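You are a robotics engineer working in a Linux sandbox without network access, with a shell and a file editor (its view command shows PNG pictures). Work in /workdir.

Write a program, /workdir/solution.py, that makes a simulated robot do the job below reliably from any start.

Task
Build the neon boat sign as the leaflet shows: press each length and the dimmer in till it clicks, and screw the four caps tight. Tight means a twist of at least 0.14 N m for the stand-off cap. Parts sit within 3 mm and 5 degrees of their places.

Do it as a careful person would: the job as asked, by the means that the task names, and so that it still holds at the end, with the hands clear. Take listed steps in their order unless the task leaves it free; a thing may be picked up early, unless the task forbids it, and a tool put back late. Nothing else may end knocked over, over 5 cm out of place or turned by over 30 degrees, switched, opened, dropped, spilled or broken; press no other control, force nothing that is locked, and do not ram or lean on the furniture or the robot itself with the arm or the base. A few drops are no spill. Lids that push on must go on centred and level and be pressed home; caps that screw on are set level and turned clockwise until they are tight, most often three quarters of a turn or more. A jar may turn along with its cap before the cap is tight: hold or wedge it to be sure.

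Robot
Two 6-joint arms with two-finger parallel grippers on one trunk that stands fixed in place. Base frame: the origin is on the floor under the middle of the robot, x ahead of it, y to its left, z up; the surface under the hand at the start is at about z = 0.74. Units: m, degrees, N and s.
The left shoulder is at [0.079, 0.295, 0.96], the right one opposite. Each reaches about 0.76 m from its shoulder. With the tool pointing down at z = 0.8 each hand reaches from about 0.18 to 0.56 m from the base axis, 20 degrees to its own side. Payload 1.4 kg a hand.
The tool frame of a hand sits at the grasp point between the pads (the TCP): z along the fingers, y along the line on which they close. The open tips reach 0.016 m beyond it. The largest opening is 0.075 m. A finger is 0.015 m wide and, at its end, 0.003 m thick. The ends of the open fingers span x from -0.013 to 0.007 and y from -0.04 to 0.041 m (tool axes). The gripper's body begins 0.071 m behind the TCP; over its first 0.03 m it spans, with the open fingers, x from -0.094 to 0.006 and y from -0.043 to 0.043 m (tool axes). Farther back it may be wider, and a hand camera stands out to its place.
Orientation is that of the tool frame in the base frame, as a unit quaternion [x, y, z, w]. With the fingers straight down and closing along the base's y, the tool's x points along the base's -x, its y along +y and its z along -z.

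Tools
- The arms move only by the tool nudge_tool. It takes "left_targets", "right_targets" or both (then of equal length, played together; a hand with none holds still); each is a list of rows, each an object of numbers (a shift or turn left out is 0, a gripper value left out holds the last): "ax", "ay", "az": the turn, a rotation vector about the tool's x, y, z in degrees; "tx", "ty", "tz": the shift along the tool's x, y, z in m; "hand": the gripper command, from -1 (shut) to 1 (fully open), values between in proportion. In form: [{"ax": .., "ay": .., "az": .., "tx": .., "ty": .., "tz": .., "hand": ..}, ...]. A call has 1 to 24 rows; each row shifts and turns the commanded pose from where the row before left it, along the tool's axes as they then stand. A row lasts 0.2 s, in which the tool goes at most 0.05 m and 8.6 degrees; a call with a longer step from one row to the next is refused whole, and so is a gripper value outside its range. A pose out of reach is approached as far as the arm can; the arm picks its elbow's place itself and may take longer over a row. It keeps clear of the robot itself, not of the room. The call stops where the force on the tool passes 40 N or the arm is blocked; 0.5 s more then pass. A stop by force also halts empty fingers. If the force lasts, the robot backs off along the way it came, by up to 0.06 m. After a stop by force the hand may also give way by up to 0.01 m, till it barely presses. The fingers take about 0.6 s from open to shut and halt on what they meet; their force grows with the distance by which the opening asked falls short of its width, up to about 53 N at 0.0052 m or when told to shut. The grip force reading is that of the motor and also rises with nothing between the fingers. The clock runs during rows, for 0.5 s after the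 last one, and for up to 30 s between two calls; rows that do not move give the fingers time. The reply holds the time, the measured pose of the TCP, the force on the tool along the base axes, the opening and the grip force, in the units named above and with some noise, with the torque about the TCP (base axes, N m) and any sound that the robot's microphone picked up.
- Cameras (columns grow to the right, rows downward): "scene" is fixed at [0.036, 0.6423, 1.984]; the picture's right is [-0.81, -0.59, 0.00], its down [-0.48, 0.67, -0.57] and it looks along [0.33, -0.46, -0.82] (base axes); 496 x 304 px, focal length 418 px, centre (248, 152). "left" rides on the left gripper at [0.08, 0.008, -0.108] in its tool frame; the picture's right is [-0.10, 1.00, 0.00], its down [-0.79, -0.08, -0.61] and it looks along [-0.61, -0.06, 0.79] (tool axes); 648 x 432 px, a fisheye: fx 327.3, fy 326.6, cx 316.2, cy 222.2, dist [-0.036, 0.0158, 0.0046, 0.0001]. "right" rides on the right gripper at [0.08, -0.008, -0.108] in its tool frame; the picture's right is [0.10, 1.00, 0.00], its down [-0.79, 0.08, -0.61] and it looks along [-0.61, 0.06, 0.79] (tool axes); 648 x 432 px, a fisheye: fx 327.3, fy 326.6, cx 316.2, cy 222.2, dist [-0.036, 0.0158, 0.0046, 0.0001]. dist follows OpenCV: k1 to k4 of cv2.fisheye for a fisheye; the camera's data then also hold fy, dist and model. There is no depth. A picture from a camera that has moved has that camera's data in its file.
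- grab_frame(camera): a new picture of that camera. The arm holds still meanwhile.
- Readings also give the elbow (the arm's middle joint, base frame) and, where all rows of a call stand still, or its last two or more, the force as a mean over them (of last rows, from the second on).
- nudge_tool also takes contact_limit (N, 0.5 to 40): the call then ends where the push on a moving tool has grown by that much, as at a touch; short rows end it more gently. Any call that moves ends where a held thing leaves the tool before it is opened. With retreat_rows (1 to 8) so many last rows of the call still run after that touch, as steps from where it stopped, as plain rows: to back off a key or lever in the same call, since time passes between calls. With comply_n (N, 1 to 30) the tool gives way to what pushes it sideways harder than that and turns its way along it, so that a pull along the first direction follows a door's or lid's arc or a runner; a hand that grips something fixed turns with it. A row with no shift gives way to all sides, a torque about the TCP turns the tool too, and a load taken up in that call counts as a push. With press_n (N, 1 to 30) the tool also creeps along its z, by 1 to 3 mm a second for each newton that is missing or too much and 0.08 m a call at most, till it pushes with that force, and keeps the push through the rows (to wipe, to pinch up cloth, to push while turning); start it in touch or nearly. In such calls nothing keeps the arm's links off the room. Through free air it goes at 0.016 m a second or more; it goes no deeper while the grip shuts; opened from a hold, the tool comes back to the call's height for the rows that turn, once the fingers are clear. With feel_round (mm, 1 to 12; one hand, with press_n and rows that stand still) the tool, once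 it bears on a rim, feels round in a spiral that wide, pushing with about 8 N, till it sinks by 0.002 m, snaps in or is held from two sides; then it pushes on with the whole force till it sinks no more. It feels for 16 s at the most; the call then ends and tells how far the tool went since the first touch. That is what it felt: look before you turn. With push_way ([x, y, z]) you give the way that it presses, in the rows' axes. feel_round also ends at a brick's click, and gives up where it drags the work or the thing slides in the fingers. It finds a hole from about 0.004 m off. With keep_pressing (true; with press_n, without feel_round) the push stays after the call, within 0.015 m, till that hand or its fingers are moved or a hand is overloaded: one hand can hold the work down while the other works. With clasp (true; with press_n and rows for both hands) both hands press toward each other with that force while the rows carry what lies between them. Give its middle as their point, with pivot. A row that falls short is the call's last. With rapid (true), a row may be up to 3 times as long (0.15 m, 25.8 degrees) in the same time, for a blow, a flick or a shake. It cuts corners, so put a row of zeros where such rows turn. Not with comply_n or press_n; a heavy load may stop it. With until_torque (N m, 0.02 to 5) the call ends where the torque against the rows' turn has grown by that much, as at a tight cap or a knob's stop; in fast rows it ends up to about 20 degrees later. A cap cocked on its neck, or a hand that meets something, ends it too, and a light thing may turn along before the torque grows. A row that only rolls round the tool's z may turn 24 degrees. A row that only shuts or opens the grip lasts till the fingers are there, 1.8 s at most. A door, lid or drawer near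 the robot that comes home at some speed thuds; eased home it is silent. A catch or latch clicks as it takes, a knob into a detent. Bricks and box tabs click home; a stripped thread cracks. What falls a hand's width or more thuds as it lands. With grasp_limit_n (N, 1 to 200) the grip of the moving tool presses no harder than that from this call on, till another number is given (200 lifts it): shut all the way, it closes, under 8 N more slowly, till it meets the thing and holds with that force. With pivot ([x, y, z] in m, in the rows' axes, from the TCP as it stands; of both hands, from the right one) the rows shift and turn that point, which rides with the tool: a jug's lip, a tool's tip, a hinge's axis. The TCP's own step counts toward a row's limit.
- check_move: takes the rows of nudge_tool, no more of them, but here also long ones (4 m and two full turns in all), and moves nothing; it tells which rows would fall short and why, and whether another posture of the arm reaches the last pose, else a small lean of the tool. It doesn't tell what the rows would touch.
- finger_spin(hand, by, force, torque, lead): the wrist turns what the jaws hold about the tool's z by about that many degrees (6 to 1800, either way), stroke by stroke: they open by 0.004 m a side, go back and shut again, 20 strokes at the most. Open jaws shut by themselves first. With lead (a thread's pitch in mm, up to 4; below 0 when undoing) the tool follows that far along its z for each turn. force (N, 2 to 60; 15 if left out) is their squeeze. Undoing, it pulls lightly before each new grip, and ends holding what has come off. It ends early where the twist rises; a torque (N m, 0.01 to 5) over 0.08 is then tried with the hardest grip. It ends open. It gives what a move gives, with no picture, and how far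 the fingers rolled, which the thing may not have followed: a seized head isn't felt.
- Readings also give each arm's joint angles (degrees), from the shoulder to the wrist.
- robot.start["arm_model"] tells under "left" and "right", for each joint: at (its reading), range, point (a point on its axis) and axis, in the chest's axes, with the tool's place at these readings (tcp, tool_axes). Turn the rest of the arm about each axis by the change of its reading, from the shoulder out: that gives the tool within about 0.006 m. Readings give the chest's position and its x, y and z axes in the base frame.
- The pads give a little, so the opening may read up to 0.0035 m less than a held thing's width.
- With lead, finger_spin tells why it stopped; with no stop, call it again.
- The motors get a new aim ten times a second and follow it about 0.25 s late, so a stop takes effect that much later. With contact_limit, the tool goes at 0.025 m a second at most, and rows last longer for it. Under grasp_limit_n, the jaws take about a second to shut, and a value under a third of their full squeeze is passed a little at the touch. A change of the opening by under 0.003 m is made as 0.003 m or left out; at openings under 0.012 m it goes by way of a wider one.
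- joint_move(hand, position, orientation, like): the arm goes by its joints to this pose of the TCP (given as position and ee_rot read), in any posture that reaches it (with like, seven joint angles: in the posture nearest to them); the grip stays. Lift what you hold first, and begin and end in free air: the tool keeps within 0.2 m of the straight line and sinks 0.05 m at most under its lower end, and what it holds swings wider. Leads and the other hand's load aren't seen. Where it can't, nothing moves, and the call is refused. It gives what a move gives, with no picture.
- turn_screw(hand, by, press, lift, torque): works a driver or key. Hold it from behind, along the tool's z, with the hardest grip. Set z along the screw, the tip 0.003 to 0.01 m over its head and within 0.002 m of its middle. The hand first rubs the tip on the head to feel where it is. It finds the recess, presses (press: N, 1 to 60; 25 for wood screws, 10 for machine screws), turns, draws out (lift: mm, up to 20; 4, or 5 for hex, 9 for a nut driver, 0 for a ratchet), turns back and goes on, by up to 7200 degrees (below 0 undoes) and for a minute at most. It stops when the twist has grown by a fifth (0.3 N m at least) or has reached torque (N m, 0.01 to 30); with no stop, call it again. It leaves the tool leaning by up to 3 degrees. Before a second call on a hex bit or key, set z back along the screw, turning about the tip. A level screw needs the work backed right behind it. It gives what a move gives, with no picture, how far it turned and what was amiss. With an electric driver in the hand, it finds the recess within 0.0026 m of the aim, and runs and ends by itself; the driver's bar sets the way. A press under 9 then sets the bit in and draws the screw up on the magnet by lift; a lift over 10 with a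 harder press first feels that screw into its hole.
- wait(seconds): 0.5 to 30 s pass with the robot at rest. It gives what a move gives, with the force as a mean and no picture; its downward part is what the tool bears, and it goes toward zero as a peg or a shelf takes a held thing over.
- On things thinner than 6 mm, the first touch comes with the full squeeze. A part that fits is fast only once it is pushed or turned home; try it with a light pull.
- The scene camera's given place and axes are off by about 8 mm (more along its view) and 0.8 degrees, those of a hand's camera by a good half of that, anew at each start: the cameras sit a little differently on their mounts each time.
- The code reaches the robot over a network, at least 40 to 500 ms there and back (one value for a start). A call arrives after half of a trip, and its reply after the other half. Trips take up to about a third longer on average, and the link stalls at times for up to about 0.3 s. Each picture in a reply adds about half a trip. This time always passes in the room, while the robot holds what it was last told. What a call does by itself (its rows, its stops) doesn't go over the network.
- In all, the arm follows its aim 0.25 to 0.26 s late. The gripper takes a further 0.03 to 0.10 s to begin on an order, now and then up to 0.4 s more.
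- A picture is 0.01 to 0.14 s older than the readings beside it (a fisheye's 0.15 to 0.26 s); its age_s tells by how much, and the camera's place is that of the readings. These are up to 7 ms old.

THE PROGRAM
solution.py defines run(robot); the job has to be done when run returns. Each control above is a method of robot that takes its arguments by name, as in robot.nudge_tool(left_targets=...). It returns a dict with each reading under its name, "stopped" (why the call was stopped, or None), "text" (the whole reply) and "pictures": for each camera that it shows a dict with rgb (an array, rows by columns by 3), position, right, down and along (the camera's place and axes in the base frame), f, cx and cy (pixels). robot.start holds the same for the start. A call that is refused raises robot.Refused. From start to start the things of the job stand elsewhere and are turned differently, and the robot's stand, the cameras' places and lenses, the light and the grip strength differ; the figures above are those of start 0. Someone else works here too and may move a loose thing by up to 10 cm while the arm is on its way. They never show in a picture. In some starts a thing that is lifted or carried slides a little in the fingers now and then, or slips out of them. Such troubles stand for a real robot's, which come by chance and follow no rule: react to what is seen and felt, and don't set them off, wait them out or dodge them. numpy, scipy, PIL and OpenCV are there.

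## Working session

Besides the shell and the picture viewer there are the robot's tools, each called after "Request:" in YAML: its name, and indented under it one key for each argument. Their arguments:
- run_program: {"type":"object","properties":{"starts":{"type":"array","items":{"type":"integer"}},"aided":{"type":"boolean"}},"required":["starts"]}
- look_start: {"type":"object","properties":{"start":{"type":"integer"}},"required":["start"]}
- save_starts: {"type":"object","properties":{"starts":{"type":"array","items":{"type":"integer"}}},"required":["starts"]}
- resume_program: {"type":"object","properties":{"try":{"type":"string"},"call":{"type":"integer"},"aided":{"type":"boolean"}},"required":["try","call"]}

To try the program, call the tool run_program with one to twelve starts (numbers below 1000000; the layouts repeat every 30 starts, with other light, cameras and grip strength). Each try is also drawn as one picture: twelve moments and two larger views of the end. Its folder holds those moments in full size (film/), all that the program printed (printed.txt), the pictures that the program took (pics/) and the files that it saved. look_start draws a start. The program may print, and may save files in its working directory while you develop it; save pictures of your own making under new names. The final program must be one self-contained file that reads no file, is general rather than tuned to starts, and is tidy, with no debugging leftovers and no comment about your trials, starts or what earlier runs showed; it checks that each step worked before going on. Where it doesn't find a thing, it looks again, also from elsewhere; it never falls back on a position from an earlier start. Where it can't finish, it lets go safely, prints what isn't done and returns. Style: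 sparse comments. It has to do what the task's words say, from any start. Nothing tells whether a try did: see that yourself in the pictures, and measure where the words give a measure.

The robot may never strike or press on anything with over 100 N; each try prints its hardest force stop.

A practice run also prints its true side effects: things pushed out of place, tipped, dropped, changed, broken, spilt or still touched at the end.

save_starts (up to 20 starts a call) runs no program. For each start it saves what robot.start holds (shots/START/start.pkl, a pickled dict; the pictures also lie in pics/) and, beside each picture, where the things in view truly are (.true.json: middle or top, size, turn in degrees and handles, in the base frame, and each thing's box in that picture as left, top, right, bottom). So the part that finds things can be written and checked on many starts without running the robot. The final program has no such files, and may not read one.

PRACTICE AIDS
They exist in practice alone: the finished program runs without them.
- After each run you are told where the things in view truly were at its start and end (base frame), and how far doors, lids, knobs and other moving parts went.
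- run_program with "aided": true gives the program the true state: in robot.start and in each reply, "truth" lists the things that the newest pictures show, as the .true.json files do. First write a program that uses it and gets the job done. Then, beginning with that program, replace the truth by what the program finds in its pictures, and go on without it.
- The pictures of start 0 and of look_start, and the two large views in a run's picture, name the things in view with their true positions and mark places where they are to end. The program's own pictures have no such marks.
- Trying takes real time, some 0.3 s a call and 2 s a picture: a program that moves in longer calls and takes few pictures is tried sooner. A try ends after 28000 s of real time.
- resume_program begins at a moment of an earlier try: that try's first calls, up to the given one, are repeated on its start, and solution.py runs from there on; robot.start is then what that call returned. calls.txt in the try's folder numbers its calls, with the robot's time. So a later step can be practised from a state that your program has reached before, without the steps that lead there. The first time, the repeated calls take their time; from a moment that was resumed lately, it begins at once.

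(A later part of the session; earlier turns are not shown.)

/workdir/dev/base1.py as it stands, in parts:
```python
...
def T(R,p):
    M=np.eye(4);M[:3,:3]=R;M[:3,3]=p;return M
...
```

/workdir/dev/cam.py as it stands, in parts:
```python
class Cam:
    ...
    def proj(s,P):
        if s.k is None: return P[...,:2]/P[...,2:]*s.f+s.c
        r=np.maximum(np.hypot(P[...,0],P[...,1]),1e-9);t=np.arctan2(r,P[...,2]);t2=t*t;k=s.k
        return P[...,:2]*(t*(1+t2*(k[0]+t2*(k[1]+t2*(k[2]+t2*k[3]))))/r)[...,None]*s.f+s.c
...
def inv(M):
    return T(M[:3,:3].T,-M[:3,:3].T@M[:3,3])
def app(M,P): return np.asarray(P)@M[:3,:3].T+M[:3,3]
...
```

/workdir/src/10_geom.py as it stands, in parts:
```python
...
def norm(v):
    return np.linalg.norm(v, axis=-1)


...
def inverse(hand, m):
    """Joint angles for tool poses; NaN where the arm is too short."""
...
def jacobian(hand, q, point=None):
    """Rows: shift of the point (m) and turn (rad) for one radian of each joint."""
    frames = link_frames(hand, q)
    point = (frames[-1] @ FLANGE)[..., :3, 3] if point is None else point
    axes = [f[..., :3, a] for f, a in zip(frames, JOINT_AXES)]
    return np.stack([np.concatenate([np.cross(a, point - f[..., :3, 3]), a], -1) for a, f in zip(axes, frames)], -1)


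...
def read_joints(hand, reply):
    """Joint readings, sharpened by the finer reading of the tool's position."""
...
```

View /workdir/tmp/a.png

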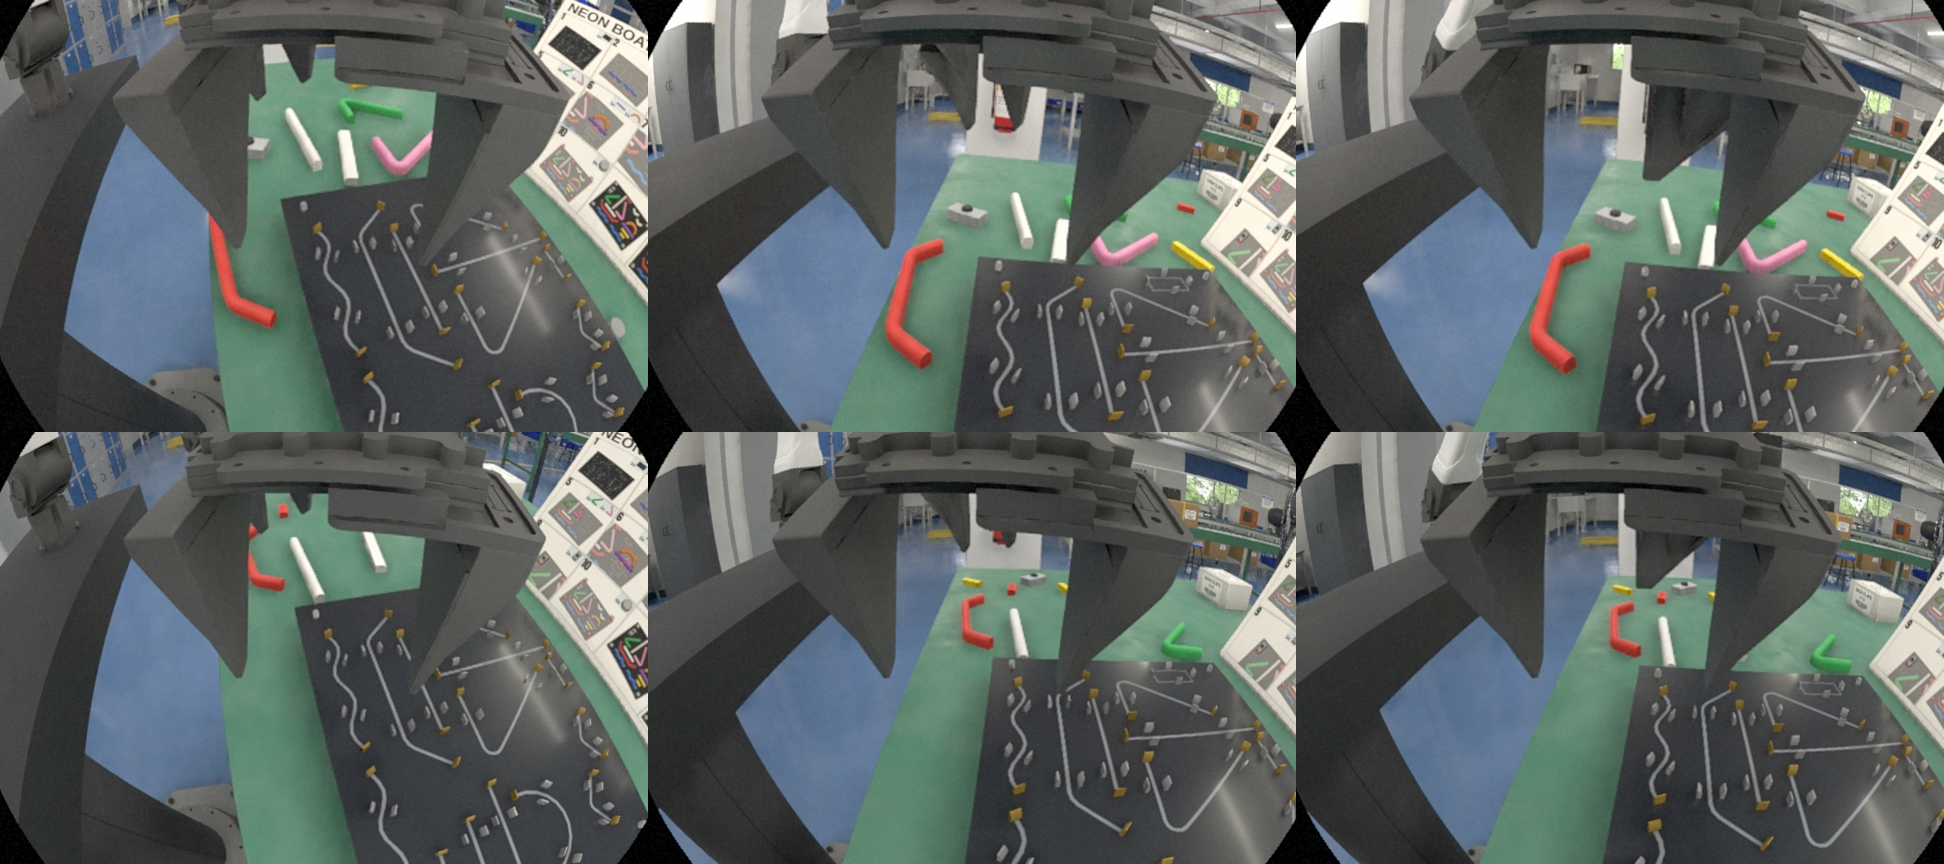

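```bash
cd /workdir && cat > tmp/t.py <<'E'
import pickle
exec(open('src/10_geom.py').read())
np.set_printoptions(precision=2,suppress=True,linewidth=200)
E=[];Tq=[];W=[]
for s in (0,2,9):
  for e in pickle.load(open(f'runs/005_start{s}/log.pkl','rb')):
    if e['tag'] in('stair','move'):
        h=e['hand'];q=read_joints(h,e['rep']);qc=inverse(h,e['cmd'])
        w=np.r_[e['rep'][h+'_ft_force'],e['rep'][h+'_moment']];W.append(w)
        E.append(np.r_[s,h=='left',qc-q]);Tq.append(jacobian(h,q).T@w)
        if s==0 and len(E)<40 and len(E)%2: print(qc-q,w,Tq[-1])
E=np.array(E);Tq=np.array(Tq)
for l in (0,1):
    m=(E[:,1]==l)
    for j in range(6):
        A=np.c_[np.radians(E[m,2:]),np.ones(m.sum())];c=np.linalg.lstsq(A,Tq[m,j],rcond=None)[0];print(l,j,c,(A@c-Tq[m,j]).std().round(2))
print(e['rep']['text'])
E
python3 tmp/t.py
```

```text
[-0.12  1.44 -1.62 -1.47 -0.11 -1.5 ] [-8.5   1.9  -0.8   0.08  0.12 -0.12] [-0.26  1.24  3.02  2.18  0.03  0.19]
[ 0.41  1.36 -1.25 -0.32  1.01  0.1 ] [-8.    1.9  -0.5  -0.1   0.03  0.06] [-0.    0.99  2.67  1.95 -0.09  0.02]
[ 0.5   1.56 -1.51  0.72  1.    0.8 ] [-8.4   0.9   0.2  -0.1  -0.03  0.1 ] [-0.27  0.73  2.54  1.97 -0.24 -0.06]
[ 0.48  1.23 -0.93  1.02  1.09  0.8 ] [-8.9   0.9  -0.9  -0.08 -0.07  0.1 ] [-0.2   1.16  2.86  2.   -0.2  -0.06]
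[ 0.4   1.01 -0.46  0.81  1.1   0.9 ] [-9.6   0.9  -0.4  -0.12 -0.09  0.04] [-0.19  1.05  2.93  2.15 -0.22 -0.  ]
[-0.42 -0.15  0.79 -0.47 -0.01 -0.3 ] [ 0.3   0.1   0.8  -0.02  0.02 -0.01] [ 0.05 -0.3  -0.22 -0.    0.    0.02]
[-0.56 -1.28  1.05 -1.39 -0.98 -0.9 ] [ 7.1   0.1  -0.1   0.11  0.11 -0.1 ] [ 0.42 -0.59 -2.02 -1.52  0.34  0.11]
[-0.43 -1.93  0.86 -1.31 -1.01 -1.01] [ 9.6   0.4  -0.4   0.13  0.11 -0.09] [ 0.83 -0.75 -2.72 -2.1   0.51  0.11]
[-0.41 -2.16  1.17 -1.48 -1.   -1.1 ] [ 9.5  -0.1   0.2   0.07  0.11 -0.08] [ 0.77 -0.95 -2.84 -2.07  0.39  0.08]
[-0.49 -1.89  0.78 -1.26 -1.09 -1.  ] [ 8.7  -1.4   0.2   0.08  0.08 -0.11] [ 0.3  -0.9  -2.73 -1.99  0.2   0.05]
[-0.63 -1.95  0.85 -1.21 -0.81 -1.11] [ 8.7  -1.1  -0.5   0.08  0.06 -0.1 ] [ 0.52 -0.64 -2.58 -2.02  0.28  0.05]
[-0.43 -2.11  1.17 -1.65 -0.81 -1.1 ] [ 8.3  -1.2   0.1   0.09  0.07 -0.09] [ 0.56 -0.77 -2.56 -1.89  0.28  0.04]
[-0.47 -1.85  0.97 -1.49 -0.78 -0.9 ] [ 8.1  -2.8  -0.2   0.12  0.07 -0.11] [ 0.06 -0.65 -2.58 -1.96  0.08 -0.01]
[ 0.37 -0.66 -0.24 -0.19  0.29  0.19] [ 4.1  -1.3   0.3  -0.03  0.06  0.02] [ 0.13 -0.47 -1.38 -0.98 -0.05 -0.08]
[ 0.44  0.47 -1.43  0.89  1.12  0.8 ] [-3.5  -0.2  -1.3  -0.1  -0.07  0.06] [-0.46  0.68  1.22  0.66 -0.24 -0.06]
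[ 0.48  1.61 -1.6   1.47  0.99  0.8 ] [-8.1   1.9  -1.5  -0.14 -0.07  0.05] [-0.23  1.21  2.83  1.86 -0.15  0.04]
[ 0.49  1.25 -1.33  1.31  1.1   1.1 ] [-8.7   0.7  -0.8  -0.09 -0.03  0.07] [-0.61  1.07  2.82  1.99 -0.32 -0.04]
[ 0.59  1.73 -1.78  1.47  0.8   0.99] [-8.5   2.2  -0.3  -0.12 -0.14  0.11] [ 0.1   0.81  2.65  1.94 -0.05 -0.01]
[ 0.41  1.52 -1.46  1.41  1.01  0.7 ] [-8.4   1.3  -0.9  -0.09 -0.12  0.1 ] [-0.12  1.04  2.7   1.86 -0.14 -0.04]
[-0.36  1.65 -1.61 -1.23  1.07  1.31] [-6.8   5.4   0.9   0.02  0.13  0.05] [ 0.38  0.65  2.7   2.01  0.13 -0.37]
0 0 [-22.07   6.47   3.52   1.75  -3.68  -3.74   0.03] 0.32
0 1 [ 13.19   0.43 -34.67   4.24  -0.88  -0.27   0.1 ] 0.33
0 2 [ 17.86  48.54 -46.7    7.29  -3.07   0.22   0.02] 0.51
0 3 [  5.66  46.49 -23.93   2.26  -0.83  -2.1    0.04] 0.39
0 4 [-12.51   3.58   2.94  -0.65  -6.05  -4.01   0.01] 0.12
0 5 [-2.81  0.59  0.23 -1.33 -1.24 -8.29  0.02] 0.15
1 0 [-6.64  0.13  3.83 -7.04 -1.48 -1.62 -0.03] 0.46
1 1 [  2.92   6.07 -20.1    9.49   2.43  -1.09   0.18] 0.39
1 2 [ 12.31  57.32 -28.08   2.39   6.5    0.37   0.22] 0.58
1 3 [  6.36  51.6  -12.49  -0.34   4.98  -4.59   0.21] 0.43
1 4 [-8.47  2.29  1.85 -1.39 -8.03 -1.39  0.03] 0.16
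1 5 [-1.19  0.53  1.28  3.29 -0.55 -5.08  0.06] 0.17
time_s: 259.5
left_position: [0.286, 0.4203, 0.9511]
left_ee_rot: [-0.179, 0.984, -0.003, 0.011]
left_ft_force: [-1.1, -0.6, -0.1]
left_moment: [-0.02, -0.06, 0.02]
left_width: 0.0751
left_grip_force: 0.1
left_joint angles: [-27.4, 5.3, 0.0, 105.4, 68.1, 89.3, -6.8]
left_elbow: [0.0989, 0.3199, 1.2229]
right_position: [0.2862, -0.4248, 0.9444]
right_ee_rot: [0.188, 0.982, -0.014, -0.002]
right_ft_force: [2.8, -1.2, -0.9]
right_moment: [-0.12, -0.07, -0.11]
right_width: 0.0751
right_grip_force: 0.2
right_joint angles: [-27.0, 6.9, 0.0, 105.4, 67.5, 91.6, -5.3]
right_elbow: [0.1061, -0.3229, 1.222]
right joints allow a turn about the tool's z of: [130.0, -110.0]
chest position: [0.0001, 0.0002, 0.9599]
chest axes: [[1.0, 0.0, 0.0], [0.0, 1.0, 0.0], [0.0, 0.0, 1.0]]
```

```bash
cd /workdir && cat > dev/truth.py <<'E'
import json,numpy as np
def things(s):
    out={}
    for c in ('scene','left','right'):
        for t in json.load(open(f'/workdir/shots/{s}/pics/000_{c}.true.json'))['things']:
            out[(t['name'],tuple(t['centre']))]=t
    return list(out.values())
E
cat > tmp/t.py <<'E'
exec(open('dev/truth.py').read())
R=[]
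for s in range(30):
    th=things(s);b=[t for t in th if 'board' in t['name']][0]
    far=[]
    for t in th:
        if 'board' in t['name']: continue
        c=np.array(t['centre'][:2]);a=np.array([.06,.3*np.sign(c[1])]);d=np.linalg.norm(c-a);az=np.degrees(np.arctan2(*(c-a)[::-1]))
        ax=t['yaw']+(90 if t['size'][1]>t['size'][0] else 0)
        off=abs((ax-az+90)%180-90)
        if d>.6 or d<.22: far.append('%s %.3f/%d%s'%(t['name'].replace('neon ',''),d,off,'L' if t['tilt']>45 else ''))
    a=np.radians(b['yaw']);u=np.array([np.cos(a),np.sin(a)]);v=np.array([-u[1],u[0]]);c=np.array(b['centre'][:2])
    st=[c+i*.1605*u+j*.1155*v for i in(-1,1) for j in (-1,1)]
    ds=[min(np.linalg.norm(p-[.06,y]) for y in(.3,-.3)) for p in st]
    print(s,len(th),b['centre'][:2],b['yaw'],np.round(sorted(ds),2),', '.join(far))
E
python3 tmp/t.py
```

```text
0 16 [0.495, -0.05] -90.0 [0.33 0.37 0.56 0.58] wave 0.606/84, pennant 0.687/28L, sun 0.611/71
1 16 [0.394, -0.17] -174.0 [0.19 0.28 0.51 0.55] hull 0.212/46, pennant 0.158/65L
2 16 [0.394, -0.061] -97.0 [0.22 0.3  0.43 0.52] wave 0.207/76, hull 0.167/71
3 16 [0.412, -0.203] -92.0 [0.24 0.36 0.47 0.54] wave 0.182/53
4 16 [0.499, -0.045] -92.0 [0.33 0.38 0.56 0.59] sun 0.667/61
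5 16 [0.375, -0.069] -175.0 [0.19 0.3  0.5  0.52] wave 0.174/68, hull 0.189/72
6 16 [0.455, 0.001] -90.0 [0.31 0.31 0.53 0.53] mainsail 0.609/43, short gleam 0.607/34L
7 16 [0.499, -0.05] -90.0 [0.34 0.37 0.56 0.59] long gleam 0.606/34L, dimmer 0.618/2
8 16 [0.395, -0.1] -90.0 [0.22 0.32 0.45 0.51] wave 0.205/74, hull 0.191/55, gull 0.660/84
9 16 [0.395, -0.05] -90.0 [0.24 0.29 0.46 0.49] wave 0.184/83
10 16 [0.487, -0.135] -89.0 [0.31 0.41 0.55 0.6 ] wave 0.680/50, mainsail 0.657/39, long gleam 0.662/21L
11 16 [0.532, 0.013] -93.0 [0.38 0.38 0.6  0.61] mainsail 0.629/28
12 16 [0.483, 0.054] -93.0 [0.33 0.36 0.55 0.56] horizon 0.620/5L
13 16 [0.495, -0.05] -90.0 [0.33 0.37 0.56 0.58] long gleam 0.620/7L
14 16 [0.421, -0.094] -85.0 [0.26 0.34 0.49 0.51] wave 0.155/88, long gleam 0.204/69L
15 16 [0.405, -0.141] -87.0 [0.24 0.36 0.47 0.53] jib 0.636/27, sun 0.718/84, dimmer 0.602/66
16 16 [0.507, -0.169] -83.0 [0.35 0.42 0.58 0.62] long gleam 0.680/9L, gull 0.631/27, gull 0.666/3
17 16 [0.509, -0.038] -89.0 [0.35 0.38 0.58 0.59] deck line 0.662/73L, horizon 0.666/45L
18 16 [0.37, -0.05] -90.0 [0.21 0.27 0.43 0.47] hull 0.207/60
19 16 [0.485, -0.16] -88.0 [0.32 0.42 0.55 0.61] horizon 0.706/55L
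20 16 [0.405, -0.137] 85.0 [0.22 0.36 0.45 0.55] sun 0.699/12
21 16 [0.395, 0.1] -90.0 [0.22 0.32 0.45 0.51] hull 0.201/65
22 16 [0.514, -0.169] -91.0 [0.34 0.45 0.57 0.64] wave 0.625/52, pennant 0.696/61L, horizon 0.652/11L, long gleam 0.614/17L
23 16 [0.396, -0.002] -91.0 [0.26 0.26 0.47 0.48] wave 0.204/46, pennant 0.181/18L, gull 0.190/13, dimmer 0.195/74
24 16 [0.415, -0.131] -88.0 [0.25 0.36 0.48 0.54] wave 0.204/50
25 16 [0.445, 0.0] -90.0 [0.3  0.3  0.52 0.52] 
26 16 [0.495, -0.1] -90.0 [0.32 0.4  0.55 0.6 ] horizon 0.628/56L, long gleam 0.654/88L, dimmer 0.651/71
27 16 [0.436, -0.118] -94.0 [0.25 0.37 0.48 0.57] wave 0.172/67, hull 0.215/51, gull 0.623/33
28 16 [0.376, -0.019] 99.0 [0.25 0.25 0.43 0.48] mast 0.160/84L, sun 0.207/14
29 16 [0.475, -0.005] -91.0 [0.33 0.33 0.54 0.55] mainsail 0.625/87
```

```bash
cd /workdir && ls runs/006_start0/film runs/004_start0/film; python3 -c "
import cv2,glob
for f in glob.glob('runs/006_start0/film/*')[:3]: print(f,cv2.imread(f).shape)"; cat runs/006_start0/calls.txt | tail -5
```

```text
runs/004_start0/film:
00_0s.png
01_6s.png
02_12s.png
03_18s.png
04_24s.png
05_30s.png
06_30s.png
07_37s.png
08_43s.png
09_49s.png
10_53s.png
11_53s.png

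runs/006_start0/film:
00_0s.png
01_6s.png
02_6s.png
03_12s.png
04_18s.png
05_18s.png
06_24s.png
07_24s.png
08_32s.png
09_38s.png
10_38s.png
11_42s.png
runs/006_start0/film/03_12s.png (400, 640, 3)
runs/006_start0/film/11_42s.png (400, 640, 3)
runs/006_start0/film/02_6s.png (400, 640, 3)
29 35.7 s grab_frame
30 37.5 s nudge_tool
31 37.9 s grab_frame
32 40.9 s nudge_tool
33 41.2 s grab_frame
```

```bash
cd /workdir && python3 -c "
import cv2,numpy as np
f=['runs/006_start0/film/11_42s.png','runs/006_start0/film/09_38s.png','runs/006_start4/film/03_12s.png','runs/006_start4/film/11_42s.png']
import glob
f=[f[0],f[1]]+sorted(glob.glob('runs/006_start4/film/*'))[3::8]
im=[cv2.resize(cv2.imread(x),None,fx=1.4,fy=1.4,interpolation=cv2.INTER_CUBIC) for x in f]
cv2.imwrite('tmp/a.png',np.vstack([np.hstack(im[:2]),np.hstack(im[2:4])]))"
```

```text
(no output)
```

View /workdir/tmp/a.png

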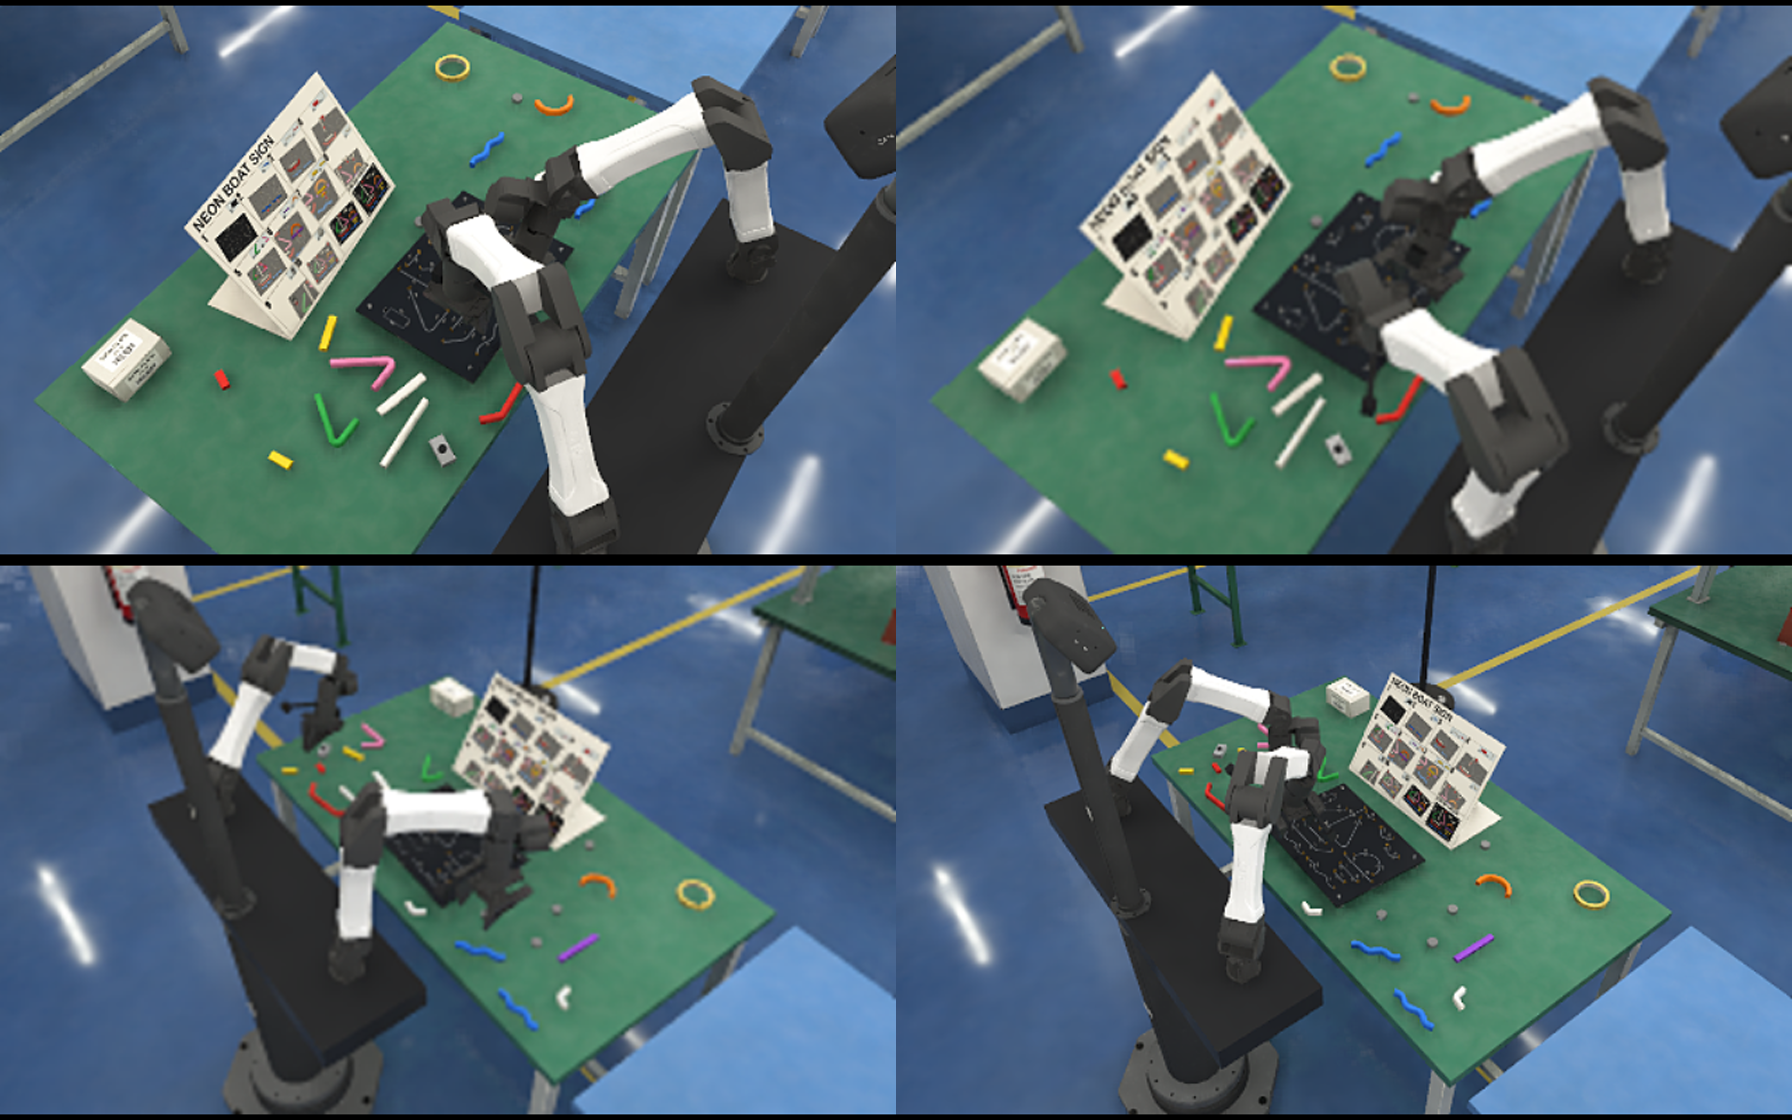

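```bash
cd /workdir
python3 - <<'E'
import cv2,numpy as np
ims=[cv2.resize(cv2.imread(f'shots/{s}/pics/000_{h}.png')[::-1,::-1],None,fx=.36,fy=.36,interpolation=cv2.INTER_AREA) for s in range(24) for h in('left','right')]
cv2.imwrite('tmp/a.png',np.vstack([np.hstack(ims[i*8:i*8+8]) for i in range(6)]))
E
```

```text
(no output)
```

View /workdir/tmp/a.png

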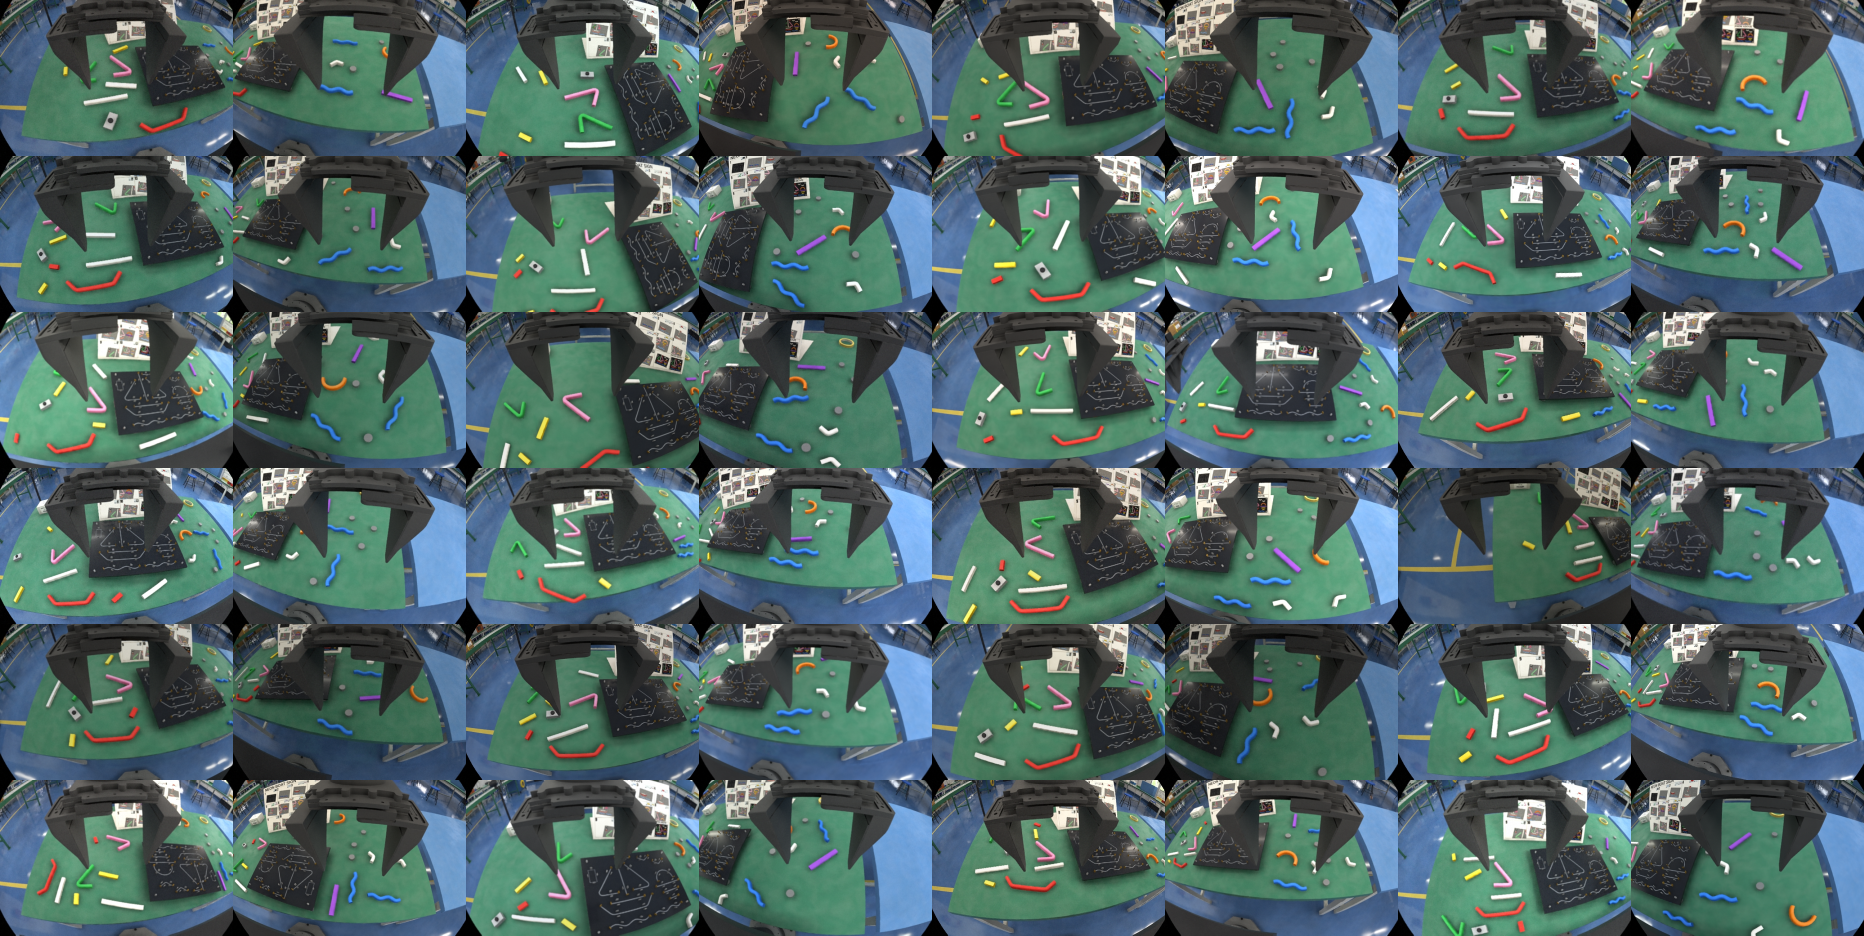

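```bash
cd /workdir && cat > tmp/t.py <<'E'
import cv2,numpy as np,json,collections
np.set_printoptions(precision=2,suppress=True,linewidth=200)
TC=[];S=collections.defaultdict(list)
for s in range(40):
  for h in ('left','right'):
    im=cv2.imread(f'shots/{s}/pics/000_{h}.png')[...,::-1];f=cv2.GaussianBlur(im.astype(np.float32),(0,0),.7)
    r,g,b=f[...,0],f[...,1],f[...,2]
    m=(g>1.3*r)&(g>1.08*b)&(b>.9*r)&(g>50);m[330:]=0
    tc=np.median(f[m],0);TC.append(tc)
    n=f*np.array([70,130,95])/tc
    S['table'].append(n[m][::50])
    for t in json.load(open(f'shots/{s}/pics/000_{h}.true.json'))['things']:
        l,tp,rr,bt=t['box']
        if bt>185 or 'board' in t['name'] or l<40 or rr>610: continue
        p=n[max(tp,0):bt+1,l:rr+1];d=np.linalg.norm(np.log((p+8)/(np.array([70,130,95])+8))-np.log((p+8)/(np.array([70,130,95])+8)).mean(-1,keepdims=True),axis=-1)
        k=cv2.erode(((d>.25)&(p.max(-1)>75)).astype(np.uint8),np.ones((3,3)))>0
        if k.sum()>10:S[t['name']].append(p[k])
TC=np.array(TC);print('table',np.percentile(TC,[0,10,50,90,100],axis=0));print(np.percentile(TC/TC[:,1:2],[0,10,50,90,100],axis=0))
for k,v in S.items():
    p=np.vstack(v);c=p/p.sum(1,keepdims=True)
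    print('%-18s'%k,len(v),'rgb',np.median(p,0).round(),'sum',np.percentile(p.sum(1),[5,50,95]).round(),'r',np.percentile(c[:,0],[5,50,95]),'g',np.percentile(c[:,1],[5,50,95]),'b',np.percentile(c[:,2],[5,50,95]))
E
python3 tmp/t.py
```

```text
Traceback (most recent call last):
  File "/workdir/tmp/t.py", line 13, in <module>
    l,tp,rr,bt=t['box']
               ~^^^^^^^
KeyError: 'box'
```

```bash
cd /workdir && sed -i "s/l,tp,rr,bt=t\['box'\]/l,tp,rr,bt=t.get('box',[0,0,999,999])/" tmp/t.py && python3 tmp/t.py; cat shots/3/pics/000_right.true.json | head -c 900
```

```text
table [[ 56.07  97.55  75.2 ]
 [ 67.29 117.66  91.53]
 [ 78.01 134.12 105.9 ]
 [ 87.96 148.45 118.86]
 [ 99.38 166.48 129.69]]
[[0.53 1.   0.74]
 [0.57 1.   0.77]
 [0.59 1.   0.79]
 [0.61 1.   0.81]
 [0.62 1.   0.83]]
table              80 rgb [ 70. 130.  95.] sum [198. 295. 338.] r [0.23 0.24 0.26] g [0.42 0.44 0.45] b [0.32 0.32 0.33]
neon hull          35 rgb [189.  67.  54.] sum [202. 308. 352.] r [0.43 0.62 0.67] g [0.18 0.21 0.33] b [0.14 0.17 0.24]
neon mast          28 rgb [202. 226. 205.] sum [321. 636. 706.] r [0.24 0.32 0.33] g [0.34 0.35 0.37] b [0.31 0.32 0.42]
dimmer             19 rgb [168. 186. 171.] sum [273. 525. 571.] r [0.31 0.32 0.32] g [0.35 0.35 0.36] b [0.32 0.33 0.33]
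neon pennant       30 rgb [187.  66.  52.] sum [176. 314. 347.] r [0.44 0.62 0.69] g [0.18 0.21 0.32] b [0.13 0.17 0.24]
neon jib           3 rgb [ 59. 183.  81.] sum [175. 324. 365.] r [0.16 0.18 0.19] g [0.55 0.57 0.6 ] b [0.24 0.25 0.26]
short neon gleam   26 rgb [197. 212.  76.] sum [258. 491. 543.] r [0.36 0.4  0.46] g [0.42 0.43 0.46] b [0.09 0.16 0.21]
neon wave          48 rgb [ 52. 125. 202.] sum [224. 379. 443.] r [0.11 0.13 0.16] g [0.32 0.33 0.36] b [0.48 0.54 0.57]
neon gull          27 rgb [221. 239. 214.] sum [443. 674. 781.] r [0.32 0.33 0.33] g [0.35 0.35 0.36] b [0.31 0.32 0.33]
neon horizon       7 rgb [155.  90. 205.] sum [285. 452. 488.] r [0.31 0.34 0.35] g [0.19 0.2  0.26] b [0.43 0.46 0.46]
neon deck line     15 rgb [206. 228. 209.] sum [419. 643. 700.] r [0.31 0.32 0.33] g [0.35 0.35 0.36] b [0.31 0.32 0.33]
long neon gleam    12 rgb [204. 217.  73.] sum [251. 496. 551.] r [0.37 0.41 0.48] g [0.42 0.44 0.46] b [0.07 0.15 0.21]
neon sun           2 rgb [221. 132.  38.] sum [237. 392. 469.] r [0.45 0.56 0.63] g [0.33 0.34 0.37] b [0.04 0.1  0.18]
{"time_s": 0.0, "things": [{"name": "sign backboard", "centre": [0.412, -0.203, 0.758], "size": [0.36, 0.27, 0.036], "yaw": -92.0, "tilt": 0, "foot_top_z": [0.74, 0.776], "box": [360, 119, 612, 310]}, {"name": "neon wave", "centre": [0.219, -0.389, 0.748], "size": [0.121, 0.022, 0.015], "yaw": 97.0, "tilt": 0, "foot_top_z": [0.74, 0.755], "box": [354, 54, 471, 88]}, {"name": "neon wave", "centre": [0.311, -0.489, 0.748], "size": [0.121, 0.022, 0.015], "yaw": -106.0, "tilt": 0, "foot_top_z": [0.74, 0.755], "box": [252, 112, 356, 163]}, {"name": "neon hull", "centre": [0.251, 0.13, 0.748], "size": [0.173, 0.04, 0.015], "yaw": -86.0, "tilt": 0, "foot_top_z": [0.74, 0.755], "box": [624, 154, 673, 188]}, {"name":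 "neon deck line", "centre": [0.553, 0.2, 0.746], "size": [0.104, 0.012, 0.015], "yaw": 25.0, "tilt": 90, "foot_top_z": [0.74, 0.752], "box": [584, 267, 603, 299]}, {"name": "neon mas
```

```bash
cd /workdir && cat > tmp/t.py <<'E'
exec(open('dev/ba.py').read().split("if __name__")[0])
par,V=pickle.load(open('tmp/ba.pkl','rb'))
for k in par: print(k,np.round(par[k],2).tolist())
V=[v for v in V if v['res']<.2]
res=.0002
for z in (0,.009):
    acc=0;wt=0
    for v in V:
        c=Cam(v['e']['pic']);M=v['M']
        X,Y=np.meshgrid(np.arange(-.18,.18,res),np.arange(.135,-.135,-res));P=np.stack([X,Y,np.full_like(X,z)],-1)[::10,::10]
        Pc=app(M,P);d=np.linalg.norm(Pc,axis=-1);uv=c.proj(Pc);cp=inv(M)[:3,3]
        w=((uv[...,1]<175)&(uv[...,1]>3)&(uv[...,0]>70)&(uv[...,0]<570))*((cp[2]-z)/d)**8/d**4
        if w.max()==0: continue
        up=lambda a:cv2.warpAffine(a.astype(np.float32),np.array([[10,0,0],[0,10,0.]]),X.shape[::-1],flags=cv2.INTER_LINEAR,borderMode=cv2.BORDER_REPLICATE)
        uv=up(uv);w=up(w)[...,None];I=cv2.remap(c.rgb,uv[...,0],uv[...,1],cv2.INTER_CUBIC)
        acc=acc+I*w;wt=wt+w
    cv2.imwrite(f'tmp/board{int(z*1e3)}.png',np.clip(acc/(wt+1e-9)*1.5,0,255)[...,::-1].astype(np.uint8))
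E
python3 tmp/t.py
```

```text
mast [-59.98, -22.03, -60.03, 118.29]
pen [-50.02, 113.59, -14.03, 113.56]
deck [-116.86, -41.14, -12.94, -41.11]
hor [49.98, -22.02, 162.0, -22.01]
g1 [70.0, -49.87, 141.96, -49.86]
g2 [85.93, -78.25, 125.92, -78.22]
jib [-88.14, 73.61, -148.67, -11.94, -92.91, -12.02, 9.33]
main [-36.65, 90.31, 36.27, -11.95, -37.51, -11.99, 9.28]
hull [-142.27, -44.23, -116.08, -74.28, -4.12, -74.25, 18.14, -48.89, 18.36]
gull1 [23.83, 111.21, 52.33, 92.86, 74.9, 107.52, 8.65]
gull2 [84.53, 85.04, 112.46, 66.67, 135.23, 81.48, 9.04]
sun [108.51, -3.77, 39.8]
w1 [-70.11, -108.26, 4.86, 58.34]
w2 [70.53, -108.21, 4.84, 58.19]
dim [-150.52, 58.33, 10.62, 22.56]
```

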